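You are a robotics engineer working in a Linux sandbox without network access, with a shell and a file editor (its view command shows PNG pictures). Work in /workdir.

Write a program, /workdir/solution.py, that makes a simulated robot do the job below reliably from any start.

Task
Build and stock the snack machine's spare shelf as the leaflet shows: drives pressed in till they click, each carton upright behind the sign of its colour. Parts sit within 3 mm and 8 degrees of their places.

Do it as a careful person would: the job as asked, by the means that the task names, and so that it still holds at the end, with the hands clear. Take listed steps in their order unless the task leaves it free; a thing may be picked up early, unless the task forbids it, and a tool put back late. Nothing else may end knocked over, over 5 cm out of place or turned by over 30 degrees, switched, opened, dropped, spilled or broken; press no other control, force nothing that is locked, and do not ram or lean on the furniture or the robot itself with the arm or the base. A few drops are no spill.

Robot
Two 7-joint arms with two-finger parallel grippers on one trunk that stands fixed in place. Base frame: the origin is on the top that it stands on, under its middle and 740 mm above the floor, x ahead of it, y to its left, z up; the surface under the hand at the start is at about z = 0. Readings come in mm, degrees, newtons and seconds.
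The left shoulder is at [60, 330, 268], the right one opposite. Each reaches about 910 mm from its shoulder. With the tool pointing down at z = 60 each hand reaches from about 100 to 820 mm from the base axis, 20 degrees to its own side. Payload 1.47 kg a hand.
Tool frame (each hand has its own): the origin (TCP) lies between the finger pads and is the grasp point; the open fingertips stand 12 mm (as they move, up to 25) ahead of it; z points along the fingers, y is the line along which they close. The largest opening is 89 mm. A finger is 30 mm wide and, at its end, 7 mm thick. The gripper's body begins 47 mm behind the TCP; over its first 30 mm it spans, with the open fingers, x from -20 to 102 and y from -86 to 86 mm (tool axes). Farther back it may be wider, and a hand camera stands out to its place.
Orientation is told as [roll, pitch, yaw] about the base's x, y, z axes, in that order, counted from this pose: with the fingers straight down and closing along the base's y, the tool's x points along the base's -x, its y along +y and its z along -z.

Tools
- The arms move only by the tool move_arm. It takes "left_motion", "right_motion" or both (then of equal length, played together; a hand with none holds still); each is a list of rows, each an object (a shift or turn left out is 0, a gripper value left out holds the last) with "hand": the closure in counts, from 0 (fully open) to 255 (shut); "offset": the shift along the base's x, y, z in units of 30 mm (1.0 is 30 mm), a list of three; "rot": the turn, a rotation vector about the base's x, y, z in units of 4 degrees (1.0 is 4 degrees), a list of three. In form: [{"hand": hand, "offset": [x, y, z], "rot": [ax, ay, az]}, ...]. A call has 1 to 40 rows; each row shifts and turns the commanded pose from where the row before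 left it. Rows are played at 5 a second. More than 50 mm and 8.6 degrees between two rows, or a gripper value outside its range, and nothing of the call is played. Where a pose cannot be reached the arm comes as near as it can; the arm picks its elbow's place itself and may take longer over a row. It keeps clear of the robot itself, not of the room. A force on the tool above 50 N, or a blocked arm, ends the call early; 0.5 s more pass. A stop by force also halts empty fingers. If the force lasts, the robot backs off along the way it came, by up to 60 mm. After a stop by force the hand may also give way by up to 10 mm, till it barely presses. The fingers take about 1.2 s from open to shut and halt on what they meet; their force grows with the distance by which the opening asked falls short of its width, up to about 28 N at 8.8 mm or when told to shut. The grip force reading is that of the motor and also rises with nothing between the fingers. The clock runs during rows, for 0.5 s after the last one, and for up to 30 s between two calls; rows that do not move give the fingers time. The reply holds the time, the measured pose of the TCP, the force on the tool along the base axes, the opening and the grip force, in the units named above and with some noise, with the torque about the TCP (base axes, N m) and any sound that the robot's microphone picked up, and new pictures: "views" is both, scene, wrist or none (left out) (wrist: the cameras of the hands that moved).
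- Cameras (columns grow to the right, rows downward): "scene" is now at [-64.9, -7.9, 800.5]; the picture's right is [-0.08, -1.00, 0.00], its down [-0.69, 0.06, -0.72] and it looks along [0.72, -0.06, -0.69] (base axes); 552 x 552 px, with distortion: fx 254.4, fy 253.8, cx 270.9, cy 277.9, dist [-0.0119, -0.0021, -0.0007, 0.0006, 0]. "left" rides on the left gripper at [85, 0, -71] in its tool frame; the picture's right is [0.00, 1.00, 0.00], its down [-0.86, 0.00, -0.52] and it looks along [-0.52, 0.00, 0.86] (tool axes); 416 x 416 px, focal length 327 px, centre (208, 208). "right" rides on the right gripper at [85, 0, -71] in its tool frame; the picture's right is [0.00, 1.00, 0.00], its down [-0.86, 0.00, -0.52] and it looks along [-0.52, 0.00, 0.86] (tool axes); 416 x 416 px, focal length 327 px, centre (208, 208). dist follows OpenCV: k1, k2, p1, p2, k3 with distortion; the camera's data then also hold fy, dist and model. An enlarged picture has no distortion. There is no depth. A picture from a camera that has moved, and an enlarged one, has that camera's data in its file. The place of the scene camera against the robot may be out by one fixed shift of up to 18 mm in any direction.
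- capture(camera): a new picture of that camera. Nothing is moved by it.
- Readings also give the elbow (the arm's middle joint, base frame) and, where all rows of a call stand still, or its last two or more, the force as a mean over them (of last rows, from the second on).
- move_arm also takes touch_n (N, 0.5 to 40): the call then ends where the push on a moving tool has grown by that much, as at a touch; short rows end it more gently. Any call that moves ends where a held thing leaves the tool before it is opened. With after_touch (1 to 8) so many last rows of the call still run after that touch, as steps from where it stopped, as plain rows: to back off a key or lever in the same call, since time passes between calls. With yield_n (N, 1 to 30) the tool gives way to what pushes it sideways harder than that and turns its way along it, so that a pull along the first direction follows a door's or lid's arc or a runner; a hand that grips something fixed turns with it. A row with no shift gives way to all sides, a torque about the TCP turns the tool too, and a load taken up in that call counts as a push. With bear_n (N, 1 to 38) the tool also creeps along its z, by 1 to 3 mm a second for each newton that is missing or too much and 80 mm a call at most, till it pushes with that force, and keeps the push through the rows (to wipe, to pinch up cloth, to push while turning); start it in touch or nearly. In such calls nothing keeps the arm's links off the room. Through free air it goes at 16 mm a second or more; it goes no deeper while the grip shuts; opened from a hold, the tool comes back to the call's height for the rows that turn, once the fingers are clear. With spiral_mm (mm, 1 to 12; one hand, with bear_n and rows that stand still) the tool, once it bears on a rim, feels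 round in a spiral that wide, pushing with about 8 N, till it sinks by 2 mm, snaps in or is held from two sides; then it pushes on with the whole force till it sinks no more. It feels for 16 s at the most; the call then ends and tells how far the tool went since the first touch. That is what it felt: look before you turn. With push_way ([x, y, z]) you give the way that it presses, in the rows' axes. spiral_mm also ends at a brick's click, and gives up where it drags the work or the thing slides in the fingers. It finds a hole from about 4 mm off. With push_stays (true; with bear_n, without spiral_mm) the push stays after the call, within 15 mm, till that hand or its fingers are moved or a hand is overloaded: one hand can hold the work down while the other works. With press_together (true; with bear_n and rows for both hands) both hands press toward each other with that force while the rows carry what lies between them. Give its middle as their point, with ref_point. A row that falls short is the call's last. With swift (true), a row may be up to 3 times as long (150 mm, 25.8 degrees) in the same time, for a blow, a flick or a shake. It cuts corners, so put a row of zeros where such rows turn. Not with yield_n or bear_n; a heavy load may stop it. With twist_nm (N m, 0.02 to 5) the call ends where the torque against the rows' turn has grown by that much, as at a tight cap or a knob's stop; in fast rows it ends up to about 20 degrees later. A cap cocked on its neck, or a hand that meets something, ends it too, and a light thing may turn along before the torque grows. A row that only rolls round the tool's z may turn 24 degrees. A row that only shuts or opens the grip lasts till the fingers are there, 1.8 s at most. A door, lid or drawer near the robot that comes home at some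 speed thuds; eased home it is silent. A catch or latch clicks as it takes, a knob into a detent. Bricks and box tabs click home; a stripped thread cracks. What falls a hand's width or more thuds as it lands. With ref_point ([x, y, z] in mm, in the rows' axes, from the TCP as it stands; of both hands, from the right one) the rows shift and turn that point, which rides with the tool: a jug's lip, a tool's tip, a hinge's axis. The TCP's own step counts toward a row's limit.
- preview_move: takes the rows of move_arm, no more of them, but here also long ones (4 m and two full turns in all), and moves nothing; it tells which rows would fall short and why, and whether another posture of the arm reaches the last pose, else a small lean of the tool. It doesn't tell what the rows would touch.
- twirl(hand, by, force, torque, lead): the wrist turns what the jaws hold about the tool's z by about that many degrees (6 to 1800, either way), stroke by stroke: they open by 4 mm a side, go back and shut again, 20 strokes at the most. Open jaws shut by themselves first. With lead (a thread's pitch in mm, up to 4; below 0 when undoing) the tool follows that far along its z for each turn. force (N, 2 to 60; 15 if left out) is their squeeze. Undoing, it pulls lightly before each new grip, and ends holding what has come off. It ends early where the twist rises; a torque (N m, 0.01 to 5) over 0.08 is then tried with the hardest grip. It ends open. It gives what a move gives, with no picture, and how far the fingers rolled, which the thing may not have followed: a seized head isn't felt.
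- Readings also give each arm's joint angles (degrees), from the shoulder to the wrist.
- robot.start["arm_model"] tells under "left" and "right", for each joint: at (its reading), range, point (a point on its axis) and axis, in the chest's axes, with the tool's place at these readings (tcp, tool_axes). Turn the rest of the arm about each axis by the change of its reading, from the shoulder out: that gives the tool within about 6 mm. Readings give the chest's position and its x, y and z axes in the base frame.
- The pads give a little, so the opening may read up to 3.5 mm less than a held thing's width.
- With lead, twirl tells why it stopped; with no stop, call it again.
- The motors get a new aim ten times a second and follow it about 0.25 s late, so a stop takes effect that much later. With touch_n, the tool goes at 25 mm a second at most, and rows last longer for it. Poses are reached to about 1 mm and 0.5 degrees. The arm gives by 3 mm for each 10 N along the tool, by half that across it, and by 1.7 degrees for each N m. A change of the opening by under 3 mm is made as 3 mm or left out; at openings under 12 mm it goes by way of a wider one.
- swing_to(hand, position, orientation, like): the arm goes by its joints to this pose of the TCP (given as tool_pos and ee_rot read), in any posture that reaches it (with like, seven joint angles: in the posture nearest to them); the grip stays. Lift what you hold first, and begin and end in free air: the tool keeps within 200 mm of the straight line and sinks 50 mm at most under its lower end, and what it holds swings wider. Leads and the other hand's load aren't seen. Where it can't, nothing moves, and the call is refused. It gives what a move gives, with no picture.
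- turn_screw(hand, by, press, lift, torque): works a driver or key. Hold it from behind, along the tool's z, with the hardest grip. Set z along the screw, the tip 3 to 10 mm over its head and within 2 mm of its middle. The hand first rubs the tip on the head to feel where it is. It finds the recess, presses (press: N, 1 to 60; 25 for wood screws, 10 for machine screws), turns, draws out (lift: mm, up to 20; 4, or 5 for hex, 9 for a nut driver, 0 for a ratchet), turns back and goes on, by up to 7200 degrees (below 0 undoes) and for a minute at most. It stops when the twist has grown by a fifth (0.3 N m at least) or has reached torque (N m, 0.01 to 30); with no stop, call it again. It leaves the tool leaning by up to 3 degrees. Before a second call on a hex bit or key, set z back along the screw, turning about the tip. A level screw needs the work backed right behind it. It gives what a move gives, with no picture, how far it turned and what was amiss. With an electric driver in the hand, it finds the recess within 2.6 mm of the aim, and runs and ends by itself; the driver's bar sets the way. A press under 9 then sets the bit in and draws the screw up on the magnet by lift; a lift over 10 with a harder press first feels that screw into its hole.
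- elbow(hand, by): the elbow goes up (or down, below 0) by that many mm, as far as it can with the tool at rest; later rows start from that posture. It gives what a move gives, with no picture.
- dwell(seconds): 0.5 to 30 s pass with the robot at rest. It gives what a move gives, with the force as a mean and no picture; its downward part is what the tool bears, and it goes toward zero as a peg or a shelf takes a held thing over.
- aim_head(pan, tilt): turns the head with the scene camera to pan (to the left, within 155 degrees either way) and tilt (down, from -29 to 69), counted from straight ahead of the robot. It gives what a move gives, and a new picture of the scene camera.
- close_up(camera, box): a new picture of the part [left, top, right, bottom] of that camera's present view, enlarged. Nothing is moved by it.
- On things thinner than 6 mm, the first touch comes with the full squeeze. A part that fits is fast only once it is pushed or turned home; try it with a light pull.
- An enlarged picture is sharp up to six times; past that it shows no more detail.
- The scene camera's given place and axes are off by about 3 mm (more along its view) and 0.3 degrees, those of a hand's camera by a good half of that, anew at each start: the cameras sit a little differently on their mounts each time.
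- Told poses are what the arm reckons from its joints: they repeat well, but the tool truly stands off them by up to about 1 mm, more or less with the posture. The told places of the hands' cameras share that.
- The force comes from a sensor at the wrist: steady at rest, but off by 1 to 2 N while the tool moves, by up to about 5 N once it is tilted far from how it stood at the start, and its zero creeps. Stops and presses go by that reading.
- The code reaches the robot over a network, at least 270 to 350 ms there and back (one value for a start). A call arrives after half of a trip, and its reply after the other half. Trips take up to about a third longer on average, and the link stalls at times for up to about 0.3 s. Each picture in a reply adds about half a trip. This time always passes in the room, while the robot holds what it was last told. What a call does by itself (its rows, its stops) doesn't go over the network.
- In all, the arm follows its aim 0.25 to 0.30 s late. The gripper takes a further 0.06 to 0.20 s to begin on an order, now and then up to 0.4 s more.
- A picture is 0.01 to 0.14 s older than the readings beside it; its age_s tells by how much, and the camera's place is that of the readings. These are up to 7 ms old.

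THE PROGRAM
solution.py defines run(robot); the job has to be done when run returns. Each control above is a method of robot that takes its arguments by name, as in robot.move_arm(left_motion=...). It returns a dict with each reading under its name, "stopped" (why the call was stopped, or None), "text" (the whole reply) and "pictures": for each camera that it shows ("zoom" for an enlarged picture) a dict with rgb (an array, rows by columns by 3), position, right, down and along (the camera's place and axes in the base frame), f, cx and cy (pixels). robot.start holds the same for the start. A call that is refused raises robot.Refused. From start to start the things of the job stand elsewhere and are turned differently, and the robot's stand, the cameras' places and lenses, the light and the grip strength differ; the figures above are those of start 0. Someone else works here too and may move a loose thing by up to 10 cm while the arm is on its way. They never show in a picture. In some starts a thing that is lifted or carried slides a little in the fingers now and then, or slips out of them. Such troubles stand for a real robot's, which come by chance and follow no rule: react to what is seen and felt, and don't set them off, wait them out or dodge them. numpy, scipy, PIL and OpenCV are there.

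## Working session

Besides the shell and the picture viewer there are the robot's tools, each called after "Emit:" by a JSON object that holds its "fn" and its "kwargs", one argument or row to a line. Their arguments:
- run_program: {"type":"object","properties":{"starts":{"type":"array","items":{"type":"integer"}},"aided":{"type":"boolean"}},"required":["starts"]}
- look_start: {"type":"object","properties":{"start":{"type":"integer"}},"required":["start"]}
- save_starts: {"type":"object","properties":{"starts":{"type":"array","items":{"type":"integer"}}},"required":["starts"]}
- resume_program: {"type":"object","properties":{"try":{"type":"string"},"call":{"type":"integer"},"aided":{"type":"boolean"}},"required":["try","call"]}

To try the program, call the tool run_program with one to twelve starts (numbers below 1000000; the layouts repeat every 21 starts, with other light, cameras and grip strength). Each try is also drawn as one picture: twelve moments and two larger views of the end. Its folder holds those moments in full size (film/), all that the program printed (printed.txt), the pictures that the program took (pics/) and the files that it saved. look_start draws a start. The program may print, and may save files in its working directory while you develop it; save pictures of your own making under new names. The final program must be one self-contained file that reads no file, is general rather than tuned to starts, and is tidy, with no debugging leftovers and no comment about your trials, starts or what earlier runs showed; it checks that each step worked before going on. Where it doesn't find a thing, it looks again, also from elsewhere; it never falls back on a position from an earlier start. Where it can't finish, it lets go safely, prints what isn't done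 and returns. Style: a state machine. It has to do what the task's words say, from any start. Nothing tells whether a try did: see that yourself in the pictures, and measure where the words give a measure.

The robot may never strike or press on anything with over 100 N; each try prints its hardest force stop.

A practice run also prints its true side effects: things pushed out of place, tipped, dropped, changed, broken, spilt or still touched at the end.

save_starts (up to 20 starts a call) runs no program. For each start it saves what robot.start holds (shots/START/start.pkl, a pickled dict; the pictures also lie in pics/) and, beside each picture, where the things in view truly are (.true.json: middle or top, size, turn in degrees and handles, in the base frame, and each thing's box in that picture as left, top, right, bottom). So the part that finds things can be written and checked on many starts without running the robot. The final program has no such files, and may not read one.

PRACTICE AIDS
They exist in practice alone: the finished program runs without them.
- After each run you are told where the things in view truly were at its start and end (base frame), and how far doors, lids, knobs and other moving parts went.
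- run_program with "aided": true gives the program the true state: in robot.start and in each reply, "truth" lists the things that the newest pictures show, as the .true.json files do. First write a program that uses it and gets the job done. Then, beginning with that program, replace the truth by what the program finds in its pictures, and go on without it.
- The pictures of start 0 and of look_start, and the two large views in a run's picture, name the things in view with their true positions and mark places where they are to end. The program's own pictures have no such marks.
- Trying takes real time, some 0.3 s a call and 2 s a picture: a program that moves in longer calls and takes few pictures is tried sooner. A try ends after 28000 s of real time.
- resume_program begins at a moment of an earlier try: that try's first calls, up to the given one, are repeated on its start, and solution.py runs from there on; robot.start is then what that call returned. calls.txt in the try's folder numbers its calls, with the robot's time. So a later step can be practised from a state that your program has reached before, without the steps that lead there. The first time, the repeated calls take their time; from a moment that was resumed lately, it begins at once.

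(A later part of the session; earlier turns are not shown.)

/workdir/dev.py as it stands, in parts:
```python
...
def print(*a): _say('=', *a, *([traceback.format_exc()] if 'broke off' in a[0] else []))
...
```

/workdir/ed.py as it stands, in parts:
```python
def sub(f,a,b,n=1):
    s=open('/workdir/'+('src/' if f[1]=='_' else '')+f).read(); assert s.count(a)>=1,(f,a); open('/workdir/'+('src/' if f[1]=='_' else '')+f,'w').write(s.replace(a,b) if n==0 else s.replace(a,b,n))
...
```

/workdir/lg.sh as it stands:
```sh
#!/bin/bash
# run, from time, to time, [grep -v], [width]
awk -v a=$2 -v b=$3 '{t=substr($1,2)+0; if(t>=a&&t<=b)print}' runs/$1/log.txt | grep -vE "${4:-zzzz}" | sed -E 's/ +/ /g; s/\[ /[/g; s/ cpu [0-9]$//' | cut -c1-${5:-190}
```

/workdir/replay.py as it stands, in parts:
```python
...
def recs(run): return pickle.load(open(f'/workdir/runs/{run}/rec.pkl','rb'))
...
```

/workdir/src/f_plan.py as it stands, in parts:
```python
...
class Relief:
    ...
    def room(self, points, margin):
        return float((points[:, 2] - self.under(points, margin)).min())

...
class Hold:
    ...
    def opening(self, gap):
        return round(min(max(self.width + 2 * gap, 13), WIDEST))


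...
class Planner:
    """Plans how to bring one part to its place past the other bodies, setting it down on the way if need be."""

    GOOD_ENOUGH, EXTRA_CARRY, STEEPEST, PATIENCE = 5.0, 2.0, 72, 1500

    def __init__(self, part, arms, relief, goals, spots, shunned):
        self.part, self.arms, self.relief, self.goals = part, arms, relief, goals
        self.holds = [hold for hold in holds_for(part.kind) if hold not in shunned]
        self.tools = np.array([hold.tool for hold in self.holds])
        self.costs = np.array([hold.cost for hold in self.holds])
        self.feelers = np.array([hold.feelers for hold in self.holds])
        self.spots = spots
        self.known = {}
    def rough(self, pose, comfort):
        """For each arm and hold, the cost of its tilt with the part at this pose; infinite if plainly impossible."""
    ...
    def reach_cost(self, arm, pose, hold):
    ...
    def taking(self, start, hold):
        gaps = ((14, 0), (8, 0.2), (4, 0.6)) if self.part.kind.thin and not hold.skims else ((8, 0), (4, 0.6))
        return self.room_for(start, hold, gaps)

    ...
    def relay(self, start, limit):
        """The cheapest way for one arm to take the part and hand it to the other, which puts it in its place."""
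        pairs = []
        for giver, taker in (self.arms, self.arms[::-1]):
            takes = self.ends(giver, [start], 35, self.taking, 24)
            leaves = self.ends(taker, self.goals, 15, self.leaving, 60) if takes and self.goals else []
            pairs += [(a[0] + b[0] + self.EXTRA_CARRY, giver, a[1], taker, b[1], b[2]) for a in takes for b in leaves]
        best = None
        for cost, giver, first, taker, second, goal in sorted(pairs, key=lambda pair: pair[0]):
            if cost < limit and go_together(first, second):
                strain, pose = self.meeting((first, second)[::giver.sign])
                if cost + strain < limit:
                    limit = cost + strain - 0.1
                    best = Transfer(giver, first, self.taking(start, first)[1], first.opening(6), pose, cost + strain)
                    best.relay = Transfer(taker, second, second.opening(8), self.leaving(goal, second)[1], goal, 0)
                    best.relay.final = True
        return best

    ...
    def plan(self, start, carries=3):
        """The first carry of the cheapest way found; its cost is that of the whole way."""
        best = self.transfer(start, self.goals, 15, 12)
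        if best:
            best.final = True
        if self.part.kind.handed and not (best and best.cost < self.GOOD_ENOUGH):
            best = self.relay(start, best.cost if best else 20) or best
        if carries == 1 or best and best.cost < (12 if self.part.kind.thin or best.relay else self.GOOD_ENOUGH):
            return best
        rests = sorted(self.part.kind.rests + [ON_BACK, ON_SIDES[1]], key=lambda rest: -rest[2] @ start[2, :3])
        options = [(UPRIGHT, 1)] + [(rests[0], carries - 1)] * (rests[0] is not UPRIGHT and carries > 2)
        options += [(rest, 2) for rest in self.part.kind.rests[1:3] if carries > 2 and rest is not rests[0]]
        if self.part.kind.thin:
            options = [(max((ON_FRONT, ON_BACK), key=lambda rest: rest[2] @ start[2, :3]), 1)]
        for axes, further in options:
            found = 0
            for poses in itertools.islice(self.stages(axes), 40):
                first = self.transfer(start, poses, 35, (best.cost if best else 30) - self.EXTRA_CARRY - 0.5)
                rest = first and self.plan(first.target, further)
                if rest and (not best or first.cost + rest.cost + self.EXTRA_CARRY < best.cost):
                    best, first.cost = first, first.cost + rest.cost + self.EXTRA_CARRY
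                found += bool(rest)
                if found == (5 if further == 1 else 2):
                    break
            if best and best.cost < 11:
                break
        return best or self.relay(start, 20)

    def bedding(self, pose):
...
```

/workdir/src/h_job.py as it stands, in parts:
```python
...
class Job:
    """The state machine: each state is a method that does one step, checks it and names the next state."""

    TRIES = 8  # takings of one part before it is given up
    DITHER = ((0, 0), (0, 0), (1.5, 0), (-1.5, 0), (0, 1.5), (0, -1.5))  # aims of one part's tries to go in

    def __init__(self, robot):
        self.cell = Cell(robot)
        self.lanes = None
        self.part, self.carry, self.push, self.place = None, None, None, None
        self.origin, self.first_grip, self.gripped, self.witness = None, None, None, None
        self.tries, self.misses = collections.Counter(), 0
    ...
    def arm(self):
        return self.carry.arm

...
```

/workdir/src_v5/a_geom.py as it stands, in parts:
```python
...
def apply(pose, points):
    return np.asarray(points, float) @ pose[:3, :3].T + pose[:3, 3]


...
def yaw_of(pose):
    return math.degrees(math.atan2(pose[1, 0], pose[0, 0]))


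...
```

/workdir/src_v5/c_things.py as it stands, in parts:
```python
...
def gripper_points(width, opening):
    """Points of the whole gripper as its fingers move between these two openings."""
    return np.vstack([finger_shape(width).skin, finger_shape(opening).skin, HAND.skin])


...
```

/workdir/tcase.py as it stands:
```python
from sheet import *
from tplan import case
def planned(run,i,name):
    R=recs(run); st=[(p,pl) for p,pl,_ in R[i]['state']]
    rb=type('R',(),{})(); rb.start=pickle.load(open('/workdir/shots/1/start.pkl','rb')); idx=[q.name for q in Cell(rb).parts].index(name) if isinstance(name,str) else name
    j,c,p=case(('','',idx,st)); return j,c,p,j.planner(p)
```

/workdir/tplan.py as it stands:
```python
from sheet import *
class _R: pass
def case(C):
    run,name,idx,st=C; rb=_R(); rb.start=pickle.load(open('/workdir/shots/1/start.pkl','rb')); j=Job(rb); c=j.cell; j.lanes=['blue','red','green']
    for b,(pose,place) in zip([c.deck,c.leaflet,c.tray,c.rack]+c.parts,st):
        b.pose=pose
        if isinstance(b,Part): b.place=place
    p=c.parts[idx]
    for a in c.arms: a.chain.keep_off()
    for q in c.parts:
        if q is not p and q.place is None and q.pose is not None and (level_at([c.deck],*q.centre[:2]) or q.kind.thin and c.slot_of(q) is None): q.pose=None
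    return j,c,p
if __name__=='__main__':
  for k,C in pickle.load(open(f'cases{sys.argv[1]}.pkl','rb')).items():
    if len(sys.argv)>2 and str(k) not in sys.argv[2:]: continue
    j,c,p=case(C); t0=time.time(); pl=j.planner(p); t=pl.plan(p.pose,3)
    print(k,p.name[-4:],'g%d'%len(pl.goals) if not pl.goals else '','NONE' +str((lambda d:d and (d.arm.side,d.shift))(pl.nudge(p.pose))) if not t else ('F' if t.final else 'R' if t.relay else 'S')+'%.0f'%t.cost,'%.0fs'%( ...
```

```bash
cd /workdir && cat mkresume.py mk.sh; grep -n "" runs/026_start94/calls.txt | sed -n '395,402p' | cut -c1-120
```

```text
from replay import *
import base64,zlib
run,i,limit=sys.argv[1],int(sys.argv[2]),float(sys.argv[3]); R=recs(run); r=R[i]; n=int(run.split('start')[1])
s=pickle.load(open(f'shots/{n%21}/start.pkl','rb')); s={k:v for k,v in s.items() if k not in ('truth','text')}
s['pictures']={k:{a:(np.zeros_like(b) if a=='rgb' else b) for a,b in p.items()} for k,p in s['pictures'].items()}
ref=[x for x in R if x['name']=='refresh']; head=next(x['views'][1] for x in R if x['name']=='confirm' and x['views'][-1][4]>400)
blob=base64.b85encode(zlib.compress(pickle.dumps((s,r['state'],[v[2:4] for v in (ref[1]['views'][0],ref[0]['views'][0],head)]),2))).decode()
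open('solution.py','w').write(''.join(open(f).read() for f in sorted(glob.glob('src/*.py')))+open('dev.py').read()+f'''
import base64, zlib
def run(robot):
    global _LIMIT
    s, st, cams = pickle.loads(zlib.decompress(base64.b85decode({blob!r}))); now = robot.start
    class Proxy:
        start = s
        def __getattr__(self, k): return getattr(robot, k)
    j = Job(Proxy()); c = j.cell; _J.append(j); _P.clear(); j.lanes = ['blue', 'red', 'green']
    c.call('dwell', seconds=0.5)
    for a in c.arms: a.aim = a.pose
    for cam, (m, g) in zip((c.left.camera, c.right.camera, c.head), cams): cam.mount, cam.gain = m, g
    for b, (pose, place, seen) in zip([c.deck, c.leaflet, c.tray, c.rack] + c.parts, st):
        b.pose = pose
        if isinstance(b, Part): b.place, b.last_seen, b.latched = place, seen, place is not None
    c.emptied = [c.rack.pose @ slot for k in RACKS for slot in RACKS[k] if not any(p.pose is not None and np.linalg.norm(p.pose[:3, 3] - (c.rack.pose @ slot)[:3, 3]) < 9 for p in c.parts)]
    for a in c.arms: a.chain.keep_off()
    if 'experiment' in globals(): return experiment(j, c)
    _LIMIT = c.readings['time'] + {limit}
    def begin():
        c.trays_seen = c.spot_trays(c.overview()); return State.CHOOSE
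    j.survey = begin; j.run()
'''+(open(sys.argv[4]).read() if len(sys.argv)>4 else ''))
print(run,'call',r['call'])
#!/bin/bash
cat src/*.py $1 > solution.py
395:395 910.5 s move_arm
396:396 912.2 s move_arm
397:397 914.0 s move_arm
398:398 915.8 s move_arm
399:399 918.0 s move_arm
400:400 918.4 s close_up
401:401 919.0 s close_up
402:402 923.8 s move_arm
```

```bash
cd /workdir && python mkresume.py 026_start94 112 500; python ev.py 026 3000 | grep start95; ./lg.sh 026_start95 195 640 'sight_load|follow_deck|calibrate|trays|touch|> GRASP|> ALIGN|> INSERT|> RELEASE|> CHECK|> CARRY' 230 | head -70
```

```text
026_start94 call 409
start95 .| drive STOP200 inj ok presshome | drive/stage | drive/stage | drive/stage | drive/stage | drive/stage | drive/stage | drive/stage | drive/stage | drive noconf597 .| pusher inj S | pusher/relay ok | pusher inj insertlost810 S | divider inj S | divider/relay ok | divider inj S ......| redsign miss*5 ok | dcarton inj S ..| ecarton inj S ..
[195 #77] INSERT > PRESS off seat [0.4 -0.5 0.5] F [-0.6 0.2 0.7]
[198 #78] ! move_arm stopped in row 11 (left hand): the force on the tool changed by as much as was asked; the commanded pose now lies on the | snap
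[200 #79] ! move_arm None | pop
[201 #80] INJECTED drop drive row 12 of 23 [594.2 -16.2 140.2]
[206 #84] sits_right r22 drive True 0.91 off [-0.3 0.1 0.4 0.4 -0.2 0.1] | none near
[206 #84] = drive is in its place
[206 #84] CHECK > CHOOSE
[206 #84] CHOOSE > PRESS_HOME
[223 #89] ! move_arm stopped in row 12 (right hand): the force on the tool changed by as much as was asked; the commanded pose now lies on th | snap
[226 #90] PRESS_HOME > CHOOSE
[226 #90] CHOOSE > APPROACH drive [590.8 217.2 23. ] left to stage [460.2 183.1 23. ] cost 14.9 w39 open 55/51 tilt 0/0 tcp [0. 11.7 19.5] cpu 17
[253 #94] confirm r23 drive True 0.92 [591.1 217.8 23. ] moved [0.3 0.6 -0.4 0. 0. 0.4] | err [0.8 -0. 0.8] tilt 90 yaw -177.0
[282 #111] confirm r26 drive True 0.92 [469.8 200.2 23. ] moved [-0.2 0.2 -0.4 0. -0. -0.1] | err [1.6 -0. 0.4] tilt 90 yaw 150.0
[282 #111] CHECK > CHOOSE
[282 #111] CHOOSE > APPROACH drive [469.8 200.2 23. ] left to stage [470. 180.5 23. ] cost 9.3 w39 open 55/51 tilt 0/0 tcp [0. 11.7 19.5]
[292 #114] confirm r27 drive True 0.9 [469.8 200.2 23. ] moved [-0. 0. -0.4 -0. 0. 0. ] | err [1.6 -0. 0.4] tilt 90 yaw 150.0
[322 #131] confirm r30 drive True 0.94 [470.9 201.1 23. ] moved [0.9 1.1 -0.4 0. 0. 0.5] | err [1.1 -0. 1.1] tilt 90 yaw -180.0
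[322 #131] CHECK > CHOOSE
[322 #131] CHOOSE > APPROACH drive [470.9 201.1 23. ] left to stage [470. 180.5 23. ] cost 9.3 w39 open 55/51 tilt 0/0 tcp [0. 11.7 19.5]
[333 #134] confirm r31 drive True 0.94 [470.8 200.8 23. ] moved [-0.1 -0.2 -0.4 -0. -0. 0.1] | err [1.2 -0. 0.9] tilt 90 yaw -180.0
[362 #151] confirm r34 drive True 0.96 [471. 200.8 23. ] moved [1. 0.8 -0.5 0. 0. 0.8] | err [1. -0. 0.8] tilt 90 yaw -179.0
[362 #151] CHECK > CHOOSE
[362 #151] CHOOSE > APPROACH drive [471. 200.8 23. ] left to stage [470. 180.5 23. ] cost 9.3 w39 open 55/51 tilt 0/0 tcp [0. 11.7 19.5]
[373 #154] confirm r35 drive True 0.95 [470.9 200.7 23. ] moved [-0.1 -0.1 -0.4 -0. -0. 0.1] | err [1.1 -0. 0.7] tilt 90 yaw -179.0
[402 #171] confirm r38 drive True 0.98 [470.8 200.5 23. ] moved [0.8 0.6 -0.4 0. 0. 0.8] | err [1.2 -0. 0.6] tilt 90 yaw -179.0
[402 #171] CHECK > CHOOSE
[402 #171] CHOOSE > APPROACH drive [470.8 200.5 23. ] left to stage [470. 180.5 23. ] cost 9.3 w39 open 55/51 tilt 0/0 tcp [0. 11.7 19.5]
[413 #174] confirm r39 drive True 0.95 [470.9 200.7 23. ] moved [0.1 0.1 -0.5 -0. 0. 0.1] | err [1.1 -0. 0.7] tilt 90 yaw -179.0
[443 #191] confirm r42 drive True 0.97 [471.1 200.4 23. ] moved [1.1 0.4 -0.4 0. 0. 0.7] | err [0.9 -0. 0.4] tilt 90 yaw -179.0
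[443 #191] CHECK > CHOOSE
[443 #191] CHOOSE > APPROACH drive [471.1 200.4 23. ] left to stage [470. 180.5 23. ] cost 9.3 w39 open 55/51 tilt 0/0 tcp [0. 11.7 19.5] cpu 10
[456 #194] confirm r43 drive True 0.97 [471. 200.5 23. ] moved [-0.1 0.1 -0.4 0. -0. 0.1] | err [1. -0. 0.5] tilt 90 yaw -179.0
[491 #215] confirm r47 drive True 0.96 [470.6 200. 23. ] moved [0.6 -0. -0.5 0. 0. 0.3] | err [0.4 -0. 1. ] tilt 90 yaw -180.0
[491 #215] CHECK > CHOOSE
[491 #215] CHOOSE > APPROACH drive [470.6 200. 23. ] left to stage [370.2 66.9 22. ] cost 16.6 w39 open 55/51 tilt 30/60 tcp [-13.7 16.8 19.5] cpu 22
[516 #218] confirm r48 drive True 0.92 [470.2 200. 23. ] moved [-0.4 -0. -0.4 -0. -0. -0.1] | err [0.8 -0. 1. ] tilt 90 yaw -180.0
[551 #235] confirm r51 drive True 0.87 [379.9 50. 22. ] moved [-0.1 -0. -0.1 -0. -0. -0.2] | err [-0. -0.5 -1.4] tilt 90 yaw 120.0
[551 #235] CHECK > CHOOSE
[551 #235] CHOOSE > APPROACH drive [379.9 50. 22. ] right to stage [380. 80. 0.] cost 7.2 w30 open 46/42 tilt 50/40 tcp [-15. 0. 34.9]
[564 #240] confirm r52 drive True 0.84 [380.4 50.3 22. ] moved [0.5 0.3 -0.3 -0. -0. 0. ] | err [-0. 0.1 -1.4] tilt 90 yaw 120.0
[597 #257] confirm r55 drive True 0.94 [379.7 78.9 19.5] moved [-0.3 -1.1 -0.4 -0. -0. 0.3] | err [0.9 0.3 -0.5] tilt 0 yaw 90.0
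[597 #257] CHECK > CHOOSE
[597 #257] CHOOSE > APPROACH drive [379.7 78.9 19.5] right to place [603.3 -98.9 6.6] cost 1.4 w30 open 46/42 tilt 0/0 tcp [0. 0. 37.4]
[597 #257] APPROACH > CHOOSE
[597 #257] CHOOSE > APPROACH pusher [534.7 212.8 39.1] left to place [537. -104. 6.6] cost 1.2 w5 open 21/17 tilt 0/0 tcp [19.2 -17.6 58.5]
[607 #261] confirm r56 pusher True 0.95 [534.6 213.2 39.1] moved [-0.1 0.4 -0.2 -0. -0. -0.1] | err [0.1 1.4 0.1] tilt 0 yaw 87.0
[638 #278] sits_right r62 pusher True 1.0 off [0.4 -0.1 -0.3 0.1 0.2 0.1] | err [-1.2 -0.5 -0.3] tilt 0 yaw -85.0
[638 #278] = pusher is in its place
[638 #278] CHECK > CHOOSE
[638 #278] CHOOSE > APPROACH pusher [503.6 284.8 39.1] left to place [528.7 -20. 6.6] cost 1.2 w5 open 21/17 tilt 0/0 tcp [-19.2 -17.6 58.5]
```

Emit:
{"fn": "resume_program", "kwargs": {
  "try": "026_start94",
  "call": 398,
  "aided": true
}}

```text
start 94: the program ran to its end; ended at 1427 s after 245 calls; force stops 0; side effects: lanes divider1 is still touched; picture: runs/027_start94/film.png
truly, at the start (base frame, mm): snack shelf deck middle [458.0, 25.0, 10.0], turned 94.0 degrees; lane divider middle [420.0, -365.0, 32.0], turned 90.0 degrees; lane divider middle [420.0, -305.0, 32.0], turned 90.0 degrees; lane divider middle [420.0, -245.0, 32.0], turned 90.0 degrees; lane divider middle [420.0, -185.0, 32.0], turned 90.0 degrees; front guard middle [540.0, -275.0, 25.0], turned 90.0 degrees; blue lane sign middle [600.0, -190.0, 22.0], turned 90.0 degrees; red lane sign middle [600.0, -360.0, 22.0], turned 90.0 degrees; green lane sign middle [600.0, -275.0, 22.0], turned 90.0 degrees; orange snack pusher middle [519.0, 218.0, 39.0], turned 16.0 degrees; blue snack carton middle [395.0, 420.0, 56.0], turned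 90.0 degrees; orange snack pusher middle [504.0, 335.0, 39.0], turned 90.0 degrees; red snack carton middle [395.0, 250.0, 56.0], turned 90.0 degrees; orange snack pusher middle [504.0, 420.0, 39.0], turned 90.0 degrees; green snack carton middle [395.0, 335.0, 56.0], turned 90.0 degrees; lane drive middle [590.0, 250.0, 28.0], turned 90.0 degrees
truly, at the end (base frame, mm): snack shelf deck middle [458.0, 25.0, 10.0], turned 94.0 degrees; lane divider middle [420.0, -365.0, 32.0], turned 90.0 degrees; lane divider middle [436.0, 151.0, 115.0], turned -86.0 degrees; lane divider middle [455.0, -103.0, 31.0], turned 94.0 degrees; lane divider middle [443.0, 67.0, 31.0], turned -86.0 degrees; front guard middle [540.0, -275.0, 25.0], turned 90.0 degrees; blue lane sign middle [600.0, -190.0, 22.0], turned 90.0 degrees; red lane sign middle [600.0, -360.0, 22.0], turned 90.0 degrees; green lane sign middle [600.0, -275.0, 22.0], turned 90.0 degrees; orange snack pusher middle [519.0, 218.0, 39.0], turned 16.0 degrees; blue snack carton middle [395.0, 420.0, 56.0], turned 90.0 degrees; orange snack pusher middle [504.0, 335.0, 39.0], turned 90.0 degrees; red snack carton middle [395.0, 250.0, 56.0], turned 90.0 degrees; orange snack pusher middle [492.0, 138.0, 15.0], turned 4.0 degrees; green snack carton middle [395.0, 335.0, 56.0], turned 90.0 degrees; lane drive middle [401.0, -64.0, 27.0], turned -86.0 degrees
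[1426 #245] = DEV TIME LIMIT {'SEARCH': 3, 'GRASP': 4, 'PUT_BACK': 2} [12.7 75.4] [66.2 76.6] 4
```

```bash
cd /workdir && ./lg.sh 027_start94 900 1500 'sight_load|follow_deck|calibrate|trays|> GRASP|> ALIGN|> INSERT|> RELEASE|> CHECK' 210 | head -70
```

```text
[927 #8] SURVEY > CHOOSE
[927 #8] CHOOSE > SEARCH
[946 #16] confirm r1 divider True 0.9 [419.7 -303.8 32. ] moved [0. -1. -0. 0.4 0. -0.1] | err [-0.3 1.2 -0. ] tilt 0 yaw 90.0
[946 #16] confirm r2 red sign True 1.0 [599. -360. 22.] moved [-0.6 -0.2 -0. -0. -0.2 0.2] | err [-0. 1. -0.] tilt 0 yaw 90.0
[946 #16] refresh r0 found divider [420.4 -244.3 33. ] | missing 
[952 #19] SEARCH > CHOOSE
[952 #19] CHOOSE > APPROACH divider [420.4 -244.3 33. ] right to place [454.3 -103.2 6.6] cost 0.3 w3 open 31/15 tilt 0/0 tcp [0. 0. 44.1]
[960 #22] confirm r3 divider True 0.97 [419.9 -244.9 32. ] moved [-0.6 -0.6 -1. 0. 0.3 0. ] | err [-0.1 0.1 -0. ] tilt 0 yaw 90.0
[970 #26] GRASP > CARRY_OVER width 2.8 F [-0.4 0.7 0.2] grip 24.9
[992 #38] touch right at [454. -103.1 51.3] short [0.4 0.3 13.2] F [-0.1 0.5 0.9] T [-0.14, 0.06, -0.03]
[997 #43] sits_right r9 divider True 0.9 off [0.4 0.4 -0.7 -0.4 0.5 -0.2] | err [-0.6 -0.9 -0.4] tilt 0 yaw 94.0
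[997 #43] = divider is in its place
[997 #43] CHECK > CHOOSE
[997 #43] CHOOSE > APPROACH divider [419.7 -303.8 32. ] right to place [436.2 150.7 6.6] cost 0.3 w3 open 31/15 tilt 0/0 tcp [0. 0. 44.1]
[1010 #47] confirm r10 divider True 0.97 [419.8 -304.6 32. ] moved [0.1 -0.8 0. 0.3 -0. 0.1] | err [-0.2 0.4 0. ] tilt 0 yaw 90.0
[1020 #51] GRASP > CARRY_OVER width 2.8 F [-0.1 0.6 -0.2] grip 24.6
[1039 #58] touch right at [436.1 152.7 71.6] short [-0.8 1.7 2. ] F [-0.4 1.9 1.3] T [0.01, -0.04, 0.08]
[1047 #64] touch right at [436.5 151.3 74. ] short [0. 0.4 4.5] F [-0.2 1.5 1.2] T [-0.05, -0.04, 0.05]
[1055 #70] touch right at [436.9 151.6 73.1] short [0.4 0.1 3.3] F [0.1 1.2 1.3] T [-0.01, -0.03, 0.04]
[1062 #76] ALIGN > PUT_BACK
[1076 #79] touch right at [420.7 -304.7 51.5] short [1.1 -0. 3. ] F [-0.3 0.7 1.2] T [-0.09, 0.02, 0.01]
[1080 #81] PUT_BACK > CHOOSE
[1080 #81] CHOOSE > SEARCH
[1102 #92] confirm r20 red sign True 1.0 [599.1 -360. 22. ] moved [0. -0. 0. 0. 0. -0.] | err [-0. 0.9 -0. ] tilt 0 yaw 90.0
[1102 #92] confirm r21 divider True 0.91 [420. -303.7 32. ] moved [0.5 0.8 -0. -0.4 0. 0. ] | err [-1. 0.3 -0. ] tilt 0 yaw 90.0
[1102 #92] refresh r19 found divider [420. -303.7 32. ] | missing 
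[1105 #95] SEARCH > REVIEW
[1116 #99] sits_right r23 divider True 0.88 off [0.9 -0.8 -0. 0.6 -0.1 0.3] | err [-0.5 -0.2 -0.4] tilt 0 yaw 94.0
[1116 #99] REVIEW > CHOOSE
[1116 #99] CHOOSE > APPROACH divider [420. -303.7 32. ] right to place [436.1 151.4 6.6] cost 0.8 w3 open 31/15 tilt 10/10 tcp [4. 0. 46.5]
[1125 #103] confirm r24 divider True 0.97 [420. -304.3 32. ] moved [-0. -0.6 0. 0.3 -0. 0.1] | err [-1. -0.3 0. ] tilt 0 yaw 90.0
[1134 #107] GRASP > CARRY_OVER width 2.8 F [0.1 0.6 0.2] grip 25.2
[1152 #114] touch right at [439.1 151.9 75. ] short [0.3 0.8 2.4] F [-0.2 2.7 2.1] T [-0.03, -0.1, 0.11]
[1167 #123] ALIGN > CARRY_OVER
[1184 #130] touch right at [441.1 152. 79.8] short [0.3 0.6 5.7] F [-0.2 2.1 1.2] T [-0.08, -0.05, 0.11]
[1206 #144] ALIGN > CARRY_OVER
[1237 #159] ALIGN > CARRY_OVER
[1268 #174] ALIGN > CARRY_OVER
[1299 #189] ALIGN > CARRY_OVER
[1330 #204] ALIGN > CARRY_OVER
[1347 #214] ALIGN > PUT_BACK
[1361 #217] touch right at [423.7 -304.7 58.8] short [-0.6 -0.4 7.5] F [-0.4 0.3 1.4] T [-0.05, -0.07, 0.03]
[1365 #219] PUT_BACK > CHOOSE
[1365 #219] CHOOSE > SEARCH
[1383 #228] confirm r55 red sign True 1.0 [599.1 -360.1 22. ] moved [0. -0. 0. 0. 0. -0.] | err [-0.1 0.9 -0. ] tilt 0 yaw 90.0
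[1383 #228] confirm r56 divider True 0.93 [419.4 -303.8 32. ] moved [-0.1 0.7 -0. -0.3 0. -0. ] | err [0.4 1.2 -0. ] tilt 0 yaw 90.0
[1383 #228] refresh r54 found divider [419.4 -303.8 32. ] | missing 
[1386 #231] SEARCH > REVIEW
[1397 #235] sits_right r58 divider True 0.89 off [0.1 -0. 0. 1.4 0.1 0.1] | err [-0.4 -0.8 -0.4] tilt 0 yaw 94.0
[1397 #235] REVIEW > CHOOSE
[1397 #235] CHOOSE > APPROACH divider [419.4 -303.8 32. ] right to place [436.1 150.8 6.6] cost 0.9 w3 open 31/15 tilt 0/0 tcp [0. 0. 51.1]
[1406 #239] confirm r59 divider True 0.97 [419.6 -304.5 32. ] moved [0.1 -0.7 0. 0.3 -0. 0. ] | err [0.6 0.5 -0. ] tilt 0 yaw 90.0
[1415 #243] GRASP > CARRY_OVER width 2.8 F [0. 0.5 0.5] grip 24.8
[1426 #245] = DEV TIME LIMIT
```

```bash
cd /workdir && cat > t36.py <<'EOF'
from tcase import *
run='026_start95'; R=recs(run)
j,c,p,P=planned(run,31,R[31]['part'])
def show(T): return T and (T.arm.side,round(T.cost,1),T.target[:3,3],T.target[2,:3],round(yaw_of(T.target)),T.hold.width,T.hold.tool[:3,3],T.take_opening,T.leave_opening)
print(p.pose.round(3).tolist())
t=time.time(); T=P.plan(p.pose); print(show(T),time.time()-t)
print(T.target.round(3).tolist())
T2=P.plan(T.target,2); print(show(T2))
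print(show(P.plan(p.pose,2)))
h=T2.hold
for pose in (T.target,p.pose):
    print(P.rough(pose,35)[:,P.holds.index(h)],P.taking(pose,h),P.reach_cost(T2.arm,pose,h))
    pts=apply(pose@h.tool,gripper_points(h.width,h.opening(4))); print([round(P.relief.room(pts,m),2) for m in (1,3,5,9)])
EOF
python t36.py
```

```text
[[-1.0, 0.0, -0.009, 471.073], [-0.009, -0.0, 1.0, 181.589], [0.0, 1.0, 0.0, 23.0], [0.0, 0.0, 0.0, 1.0]]
('left', np.float64(9.3), array([470. , 180.5,  23. ]), array([0., 1., 0.]), 180, 39, array([ 0. , 11.7, 19.5]), 55, 51) 10.767959356307983
[[-1.0, -0.0, 0.0, 470.0], [0.0, -0.0, 1.0, 180.5], [0.0, 1.0, 0.0, 22.998], [0.0, 0.0, 0.0, 1.0]]
('left', np.float64(5.2), array([510. ,   0. , 134.5]), array([0. , 0.7, 0.7]), 0, 39, array([ 0. , 11.7, 19.5]), 55, 51)
('left', np.float64(5.2), array([510. ,   0. , 134.5]), array([0. , 0.7, 0.7]), 0, 39, array([ 0. , 11.7, 19.5]), 55, 51)
[0. 0.] (0.0, 55) 0.0
[2.5, 2.5, 2.5, 2.5]
[0. 0.] (0.0, 55) 0.0
[2.5, 2.5, 2.5, 2.5]
```

```bash
cd /workdir && python - <<'EOF'
from ed import *
sub('f_plan.py','''    GOOD_ENOUGH, EXTRA_CARRY, STEEPEST, PATIENCE = 5.0, 2.0, 72, 1500
''','''    GOOD_ENOUGH, EXTRA_CARRY, LAST_RESORT, STEEPEST, PATIENCE = 5.0, 2.0, 17.0, 72, 1500
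''')
sub('f_plan.py','''        pairs = []
        for giver''','''        pairs, price = [], self.EXTRA_CARRY if self.part.kind.handed else self.LAST_RESORT
        for giver''')
sub('f_plan.py','''[(a[0] + b[0] + self.EXTRA_CARRY, giver''','''[(a[0] + b[0] + price, giver''')
sub('f_plan.py','''        return best or self.relay(start, 20)
''','''        if not self.part.kind.handed and not (best and best.cost < self.LAST_RESORT):
            best = self.relay(start, best.cost if best else 2 * self.LAST_RESORT) or best
        return best
''')
sub('h_job.py','TRIES = 8 ','TRIES = 12 ')
EOF
python t36.py 2>&1 | head -6 | cut -c1-200; ./lg.sh 026_start96 225 720 'sight_load|follow_deck|calibrate|trays|> ALIGN|> INSERT|> RELEASE|> CHECK|sign True|guard True|divider True|carton True' 220 | head -90
```

```text
[[-1.0, 0.0, -0.009, 471.073], [-0.009, -0.0, 1.0, 181.589], [0.0, 1.0, 0.0, 23.0], [0.0, 0.0, 0.0, 1.0]]
('left', np.float64(16.9), array([460.2, 213.1,  23. ]), array([0., 1., 0.]), 150, 39, array([ 0. , 11.7, 19.5]), 55, 51) 21.634782791137695
[[-0.866, -0.0, 0.5, 460.25], [0.5, -0.0, 0.866, 213.113], [0.0, 1.0, 0.0, 22.998], [0.0, 0.0, 0.0, 1.0]]
('left', np.float64(12.0), array([470., 200.,   8.]), array([0., 0., 1.]), 180, 44, array([ 0. , 34. , 29.2]), 60, 56)
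('left', np.float64(20.2), array([510. ,   0. , 134.5]), array([0. , 0.7, 0.7]), 0, 39, array([ 0. , 11.7, 19.5]), 55, 51)
[0.7 inf] (0.275, 60) 0.0
[231 #100] touch left at [527.6 77.2 44.1] short [0.6 -0.4 14.8] F [-0.5 0.2 1.2] T [-0.03, 0.02, 0.0]
[231 #100] INSERT > PRESS off seat [0.6 -0.4 0.8] F [-0.5 0.2 1.2]
[234 #101] ! move_arm stopped in row 9 (left hand): the force on the tool changed by as much as was asked; the commanded pose now lies on the | snap
[234 #101] touch left at [527.3 77.1 43.1] short [-0.3 -0.1 35. ] F [1.1 -0.8 -1.3] T [0.04, -0.04, -0.01]
[238 #105] sits_right r30 drive True 0.94 off [-0.1 -0.4 0.1 -1. 0.2 -0.1] | err [-0.4 -0.2 -0.9] tilt 0 yaw -175.0
[238 #105] = drive is in its place
[238 #105] CHECK > CHOOSE
[238 #105] CHOOSE > APPROACH pusher [523.6 234.3 39.1] left to place [448.1 3.8 6.6] cost 1.2 w5 open 21/17 tilt 0/0 tcp [19.2 -17.6 58.5]
[247 #108] confirm r31 pusher False 0.0 [523.6 234.3 39.1] moved [0. 0. 0. 0. 0. 0.] | none near
[247 #108] APPROACH > CHOOSE
[247 #108] CHOOSE > SEARCH
[268 #117] confirm r33 pusher True 0.86 [462.7 373.3 39.1] moved [-0.1 0. -0.3 0. 0. 0.7] | err [0.1 0.4 0.1] tilt 0 yaw 57.0
[268 #117] refresh r32 found pusher [502.9 297.8 39.1] | missing 
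[268 #117] SEARCH > CHOOSE
[268 #117] CHOOSE > APPROACH pusher [502.9 297.8 39.1] left to place [448.1 3.8 6.6] cost 1.2 w5 open 21/17 tilt 0/0 tcp [-19.2 -17.6 58.5]
[274 #120] confirm r35 pusher True 0.91 [502.5 298.3 39.1] moved [-0.4 0.6 0.1 -0. 0. -0.2] | err [1.2 -0.8 0.1] tilt 0 yaw 143.0
[274 #120] APPROACH > GRASP
[283 #124] GRASP > CARRY_OVER width 4.8 F [-0.2 -0.2 0.1] grip 26.8
[288 #127] INJECTED drop pusher row 3 of 20 [486. 254.2 151. ]
[288 #127] CARRY_OVER > LOST width 0.0 F [-0.2 0.1 0.2] grip 22.9
[288 #127] = pusher slipped out of the fingers
[290 #128] LOST > CHOOSE
[290 #128] CHOOSE > SEARCH
[312 #138] confirm r37 pusher True 0.86 [462.8 373.8 39.1] moved [0. 0.5 -0.5 -0. 0. -0.3] | err [0.6 0.6 0.1] tilt 0 yaw 57.0
[312 #138] refresh r36 found pusher [547.3 304.8 28. ] [-0.0, 1.0, -0.0] | missing 
[312 #138] SEARCH > CHOOSE
[312 #138] CHOOSE > APPROACH pusher [547.3 304.8 28. ] left to relay [510. 0. 140.3] cost 4.9 w23 open 39/35 tilt 0/45 tcp [0. 16.7 8.6]
[322 #141] confirm r39 pusher True 0.58 [549.6 306.6 23.4] moved [1.3 1. -0.2 0. -0. 0.1] | err [-0.4 -4.7 3. ] tilt 90 yaw 129.0
[322 #141] APPROACH > CHOOSE
[322 #141] CHOOSE > APPROACH pusher [549.6 306.6 23.4] left to relay [510. 0. 133.2] cost 4.9 w23 open 39/35 tilt 1/45 tcp [0. 16.7 8.6]
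[332 #144] confirm r40 pusher True 0.99 [547.1 305.5 28. ] moved [-2.5 -1. 4.5 -0.6 0.3 -0.1] | err [0.3 -0. 0.4] tilt 90 yaw 129.0
[332 #144] APPROACH > CHOOSE
[332 #144] CHOOSE > APPROACH pusher [547.1 305.5 28. ] left to relay [510. 0. 133.2] cost 4.9 w23 open 39/35 tilt 0/45 tcp [0. 16.7 8.6]
[337 #147] confirm r41 pusher True 1.0 [546.9 305.5 28. ] moved [-0.2 -0.1 -0.2 -0. -0. -0. ] | err [0.4 -0. 0.2] tilt 90 yaw 129.0
[337 #147] APPROACH > GRASP
[347 #151] GRASP > HAND_OVER width 23.1 F [0. -0.1 0. ] grip 28.1
[361 #155] pinch failed 0.0 5
[365 #157] HAND_OVER > PUT_BACK width 23.1 F [-0.2 0.1 0.1] grip 27.4
[375 #160] touch left at [529.1 291.7 77.1] short [-0.4 0.3 35.1] F [-0.2 0.1 1.2] T [-0.04, 0.02, 0.0]
[378 #162] PUT_BACK > CHOOSE
[378 #162] CHOOSE > SEARCH
[397 #171] confirm r43 pusher True 1.0 [453.5 519. 20. ] moved [0.3 0.2 -0. 0. 0. 0.2] | err [0.1 -0. 1.1] tilt 90 yaw -158.0
[397 #171] confirm r44 pusher True 0.99 [462.7 373.7 39.1] moved [-0.1 -0.1 -0.6 0. 0. -0.7] | err [0.4 0.7 0.1] tilt 0 yaw 57.0
[397 #171] refresh r42 found pusher [540. 300.1 28. ] [-0.0, 1.0, -0.0] | missing 
[397 #171] SEARCH > REVIEW
[410 #175] REVIEW > CHOOSE
[410 #175] CHOOSE > APPROACH pusher [540. 300.1 28. ] left to relay [510. 0. 140.3] cost 4.9 w23 open 39/35 tilt 0/45 tcp [0. 16.7 8.6]
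[417 #178] confirm r47 pusher True 0.38 [542.7 302.3 23.8] moved [2.9 2.5 0.1 0. 0. 0.1] | err [0. -4.2 3.6] tilt 90 yaw 129.0
[417 #178] APPROACH > CHOOSE
[417 #178] CHOOSE > APPROACH pusher [542.7 302.3 23.8] left to relay [510. 0. 140.3] cost 4.9 w23 open 39/35 tilt 0/45 tcp [0. 16.7 8.6]
[422 #181] confirm r48 pusher True 0.78 [540.1 300.2 24.7] moved [-2.5 -2.1 4. -0.2 -0.4 -0.1] | err [0. -3.3 -0. ] tilt 90 yaw 129.0
[422 #181] APPROACH > GRASP
[432 #185] GRASP > HAND_OVER width 23.1 F [0. 0.1 0.2] grip 27.4
[456 #191] HAND_OVER > CARRY_OVER width 4.8 F [-2.6 -1.9 0.1] grip 26.3
[489 #206] touch right at [601.8 -0.8 65.8] short [-0. 0.4 14.5] F [-0.8 -0.9 -0.1] T [0.08, -0.05, 0.0]
[494 #210] sits_right r54 pusher True 1.0 off [-0. 0.4 -0.1 0.1 -0.4 0.2] | err [-0.9 0.4 -0.3] tilt 0 yaw 5.0
[494 #210] = pusher is in its place
[494 #210] CHECK > CHOOSE
[494 #210] CHOOSE > APPROACH pusher [462.7 373.7 39.1] left to place [532.3 11.1 6.6] cost 1.2 w5 open 21/17 tilt 0/0 tcp [19.2 -17.6 58.5]
[506 #214] confirm r55 pusher True 0.99 [462.5 374.2 39.1] moved [-0.2 0.5 -0.1 -0. -0. 0.1] | err [0.7 1. 0.1] tilt 0 yaw 57.0
[506 #214] APPROACH > GRASP
[515 #218] GRASP > CARRY_OVER width 4.8 F [-0.3 0.4 -0.1] grip 26.8
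[528 #225] INJECTED drop pusher row 1 of 13 [532.1 10.7 151.2]
[530 #227] ALIGN > LOST
[530 #227] = pusher slipped out of the fingers
[532 #228] LOST > CHOOSE
[532 #228] CHOOSE > SEARCH
[552 #237] refresh r58 found pusher [537.4 -34. 33.1] [0.02, 0.97, 0.25] | missing 
[552 #237] SEARCH > REVIEW
[564 #241] sits_right r60 pusher True 0.99 off [0.5 0.4 -0.1 -0. -0.1 0.3] | err [-0.8 0.1 -0.3] tilt 0 yaw 5.0
[564 #241] REVIEW > CHOOSE
[564 #241] CHOOSE > APPROACH pusher [537.4 -34. 33.1] left to relay [510. 0. 130.7] cost 4.9 w23 open 39/35 tilt 6/35 tcp [0. 17.4 14.1]
[573 #244] confirm r61 pusher True 0.21 [538. -33.6 33.9] moved [0.2 1. -6.8 14.5 0.8 -2. ] | err [-0. 0. -0.4] tilt 76 yaw 0.0
[573 #244] APPROACH > GRASP
[583 #248] GRASP > HAND_OVER width 23.1 F [-0.1 0.2 -0.2] grip 27.3
[598 #254] HAND_OVER > CARRY_OVER width 4.8 F [-2.3 -1.5 0.2] grip 26.3
[620 #265] touch right at [430.8 -15.1 65.5] short [0.3 -0.1 13.1] F [-0.2 -0.5 -0.1] T [0.09, -0.04, -0.01]
[624 #269] sits_right r67 pusher True 0.98 off [0.2 0.2 -0.4 0.1 -0. -0.1] | err [-0.2 -0.1 -0.3] tilt 0 yaw 5.0
[624 #269] = pusher is in its place
[624 #269] CHECK > REVIEW
[641 #275] sits_right r69 pusher True 1.0 off [0.3 0.2 -0.1 -0. 0.1 -0.1] | err [-0.3 -0.3 -0.3] tilt 0 yaw 5.0
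[641 #275] sits_right r70 pusher True 0.99 off [0.5 0.3 -0.1 -0. -0.1 0.3] | err [-0.7 0.1 -0.3] tilt 0 yaw 5.0
[641 #275] REVIEW > CHOOSE
[641 #275] CHOOSE > APPROACH pusher [453.5 519. 20. ] left to relay [510. 0. 133.2] cost 4.9 w23 open 39/35 tilt 0/45 tcp [0. 16.7 8.6]
[649 #278] confirm r71 pusher True 0.95 [453.5 519.9 20. ] moved [0.1 0.9 -0.1 -0. 0. -0. ] | err [-0.3 0. 1.9] tilt 90 yaw -158.0
[649 #278] APPROACH > GRASP
[660 #282] GRASP > HAND_OVER width 23.1 F [-0.1 -0.1 0.1] grip 27.5
[662 #283] ! move_arm stopped in row 7 (left hand): the held thing left the tool; the commanded pose is now the measured one | thud
[662 #283] SHORT left [-41.4 424.4 12. 3.4 75.2 156.1] [30.7 -4.6 -46.6 131.6 3.3 53.5 66. ] [0. -0.1 0.4] ['heard: thud', 'stopped in row 7 (left hand): the held thing left the tool; the commanded pose is now the measur
[662 #283] HAND_OVER > LOST width 0.0 F [0. -0.1 0.4] grip 18.9
```

```bash
cd /workdir && sed -n 150,300p src/d_find.py
```

```text
    for view, labels in sights:
        canvas = np.zeros(labels.shape, np.uint8)
        pieces = [apply(body.pose, corners) for corners in body.shape.corners]
        for index in np.argsort([-np.linalg.norm(piece.mean(0) - view.origin) for piece in pieces]):
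            paint(canvas, np.clip(view.project(pieces[index]), -4000, 4000), index + 1)
        pixel = (view.local(body.centre)[2] / view.f) ** 2
        for index, name in enumerate(body.shape.materials):
            under = labels[(canvas == index + 1) & (labels != LABELS.index("hidden"))]
            score, area = score + pixel * SUPPORT[name][under].sum(), area + pixel * len(under)
    return score, area


def blobs(sights, label, height, least):
    """Where the patches with this label lie, if at this height; the largest first."""
    found = []
    for view, labels in sights:
        mask = cv2.morphologyEx(np.uint8(labels == LABELS.index(label)), cv2.MORPH_OPEN, np.ones((3, 3), np.uint8))
        _, _, stats, centres = cv2.connectedComponentsWithStats(mask)
        for pixels, centre in zip(stats[1:, cv2.CC_STAT_AREA], centres[1:]):
            place = view.on_level(centre, height)
            area = pixels * (view.local(place)[2] / view.f) ** 2
            if least < area < 20000 and np.all((place[:2] > WORKTOP[0]) & (place[:2] < WORKTOP[1])):
                found.append((area, place))
    return [place for _, place in sorted(found, key=lambda blob: -blob[0])]


def level_at(bodies, x, y):
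    """Height of the table, tray or deck floor at this place."""
    level = 0.0
    for body in bodies:
        local = apply(inverse(body.pose), (x, y, 0))
        if body.shape.radius > 140 and body.shape.high[2] < 30 and np.all(np.abs(local[:2] - body.shape.centre[:2])
                                                                          < body.shape.high[:2] - body.shape.centre[:2]):
            level = max(level, body.shape.piece_high[0, 2])
    return level


def clearance(part, others):
    """How far a part is from the nearest other body, up to 6 mm; negative if it reaches into one."""
    points = apply(part.pose, part.shape.skin)
    return min(body.shape.gap(apply(inverse(body.pose), points), 6) for body in others)


def surround(feet, middle, slack):
    """Whether these points of support lie round a middle, or within this slack of that."""
    return len(feet) > 0 and cv2.pointPolygonTest(cv2.convexHull(np.float32(feet[:, :2])), middle[:2], True) > -slack


def is_borne(part, others):
    """Whether a part could lie so: not deep in anything, and with something to rest on under its middle or either side."""
    points = apply(part.pose, part.shape.skin)
    feet = points[points[:, 2] - Relief(others).under(points, 4) < 5]
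    return surround(feet, part.centre, 10) and clearance(part, others) > -4.5


def lift_clear(part, others):
    """Raise a part by the little that it seems to reach into what it lies on."""
    for rise in (0, 1, 2, 3):
        if clearance(Body(part.shape, shifted(part.pose, rise * Z)), others) > -0.3:
            part.pose = shifted(part.pose, rise * Z)
            break


def laid_level(part, others):
    """The pose, if there is one near the part's own, in which it would rest level on what is under it."""
    shape = part.shape
    axes = min((aligning(part.pose[:3, :3] @ rest[2], Z) for rest in part.kind.rests + [ON_BACK, ON_SIDES[1]]), key=angle_of)
    pose = resting(shape, axes @ part.pose[:3, :3], *part.centre[:2], 0)
    level = level_at(others, *part.centre[:2])
    if part.kind.thin and abs(pose[2, 1]) > 0.9:
        points = apply(pose, np.clip(shape.skin, shape.low + (4, 0, 4), shape.high - (4, 0, 4)))
        heights = Relief(others).under(points, 1)
        level = heights.max()
        if not surround(points[heights > level - 0.7], part.centre, 0):
            return None
    pose = shifted(pose, level * Z)
    near = angle_of(axes) < 15 and abs(part.vertices[:, 2].min() - level) < 7
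    return pose if near and (angle_of(axes) < 6 or clearance(Body(shape, pose), others) > -3) else None


def settle(part, views, others):
    """Fit a loose part; if it comes out nearly level on its support, lay it level. Gives the share of outline found."""
    share = fit(part, views, others, LYING_ANYHOW, spans=(7, 5, 3, 2), drift=True)
    free, level = part.pose, laid_level(part, others)
    if level is not None:
        part.pose = level
        level_share = fit(part, views, others, spread(20, 20, 0.5, 0.01, 0.01, 10), spans=(3, 2), drift=True)
        if level_share > share - (0.2 if part.kind.thin else 0.08 if angle_of(inverse(free) @ level) < 6 else 0.02):
            part.pose = shifted(part.pose, Z * (apply(level, part.shape.centre) - part.centre))
            return level_share
        part.pose = free
    lift_clear(part, others)
    return share


def tangent_planes(part, view, labels, seed):
    """Planes through the eye, as outward normals, that touch the patch of the part's colour at the seed."""
    mask = cv2.morphologyEx(np.uint8(SUPPORT[part.colour][labels] > 0.9), cv2.MORPH_OPEN, np.ones((3, 3), np.uint8))
    patches = cv2.connectedComponents(mask)[1]
    pixels = np.argwhere(mask)[:, ::-1]
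    near = pixels[np.linalg.norm(pixels - view.project(seed), axis=1) < 0.7 * part.shape.radius * view.f / view.local(seed)[2]]
    if len(near) < 100:
        return np.zeros((0, 3))
    patch = np.argwhere(patches == np.bincount(patches[near[:, 1], near[:, 0]]).argmax())[:, ::-1]
    outward = np.array([spin[:2, 0] for spin in spins(0, 360, 12)])
    tips = patch[np.argmax(patch @ outward.T, axis=0)]
    clear = view.inside(tips, 3) & ~view.cover(view.extra, grow=9)[tips[:, 1], tips[:, 0]]
    normals = np.cross(view.rays(tips + outward @ ((0, 1), (-1, 0))), view.rays(tips))[clear]
    return normals / np.linalg.norm(normals, axis=1, keepdims=True)


def tumbles(part, sights, seed):
    """Scored poses, at any height and slant, in which the part's outline touches those of its patches; best first."""
    planes = [(normal, normal @ view.origin) for view, labels in sights for normal in tangent_planes(part, view, labels, seed)]
    if len(planes) < 35:
        return []
    normals, levels = map(np.array, zip(*planes))
    wanted = levels - functools.reduce(np.maximum, (ATTITUDES @ vertex @ normals.T for vertex in part.shape.vertices))
    weights = np.ones(wanted.shape)
    for scale in (8, 5, 3):
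        weighted = weights[:, None] * normals.T
        places = np.linalg.solve(weighted @ normals + 1e-6 * np.eye(3), weighted @ wanted[..., None])[..., 0]
        weights = 1 / (1 + ((places @ normals.T - wanted) / scale) ** 2)
    return [(weights[index].mean(), frame(places[index], ATTITUDES[index])) for index in np.argsort(-weights.mean(1))[:100]]


def distinct(part, found, count):
    """The best few of these scored poses, but for those that are much like a better one."""
    chosen = []
    for score, pose in found:
        if len(chosen) < count and score > max(0, 0.75 * found[0][0]) and all(
                angle_of(inverse(other) @ pose @ flip) > 30 for other in chosen for flip in part.kind.flips):
            chosen.append(pose)
    return chosen


def locate(part, views, others, seed):
    """Find how a part lies near the seed. Gives the evidence for it (mm2), or 0 if it is not there."""
    sights = [(view, open_labels(view, [body for body in others if isinstance(body, Part)], part.colour)) for view in views]
    attitudes = [spin @ rest for rest in part.kind.rests for spin in spins(0, 360, 12)]
    guesses = distinct(part, matches(part.shape, attitudes, sights, (*seed[:2], level_at(others, *seed[:2])), 36, 2.0), 4)
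    best = (0, 0, None)
    for tumbled in (False, True):
        for part.pose in distinct(part, tumbles(part, sights, seed), 5) if tumbled else guesses:
            share = settle(part, views, others)
            score, area = support_for(part, sights)
            worth = score * (0.5 + share) * (0.8 if tumbled else 1)
            if share > 0.58 and score > 0.35 * area and worth > best[0] and is_borne(part, others):
                best = worth, share, part.pose
        if best[1] > 0.9:
            break
```

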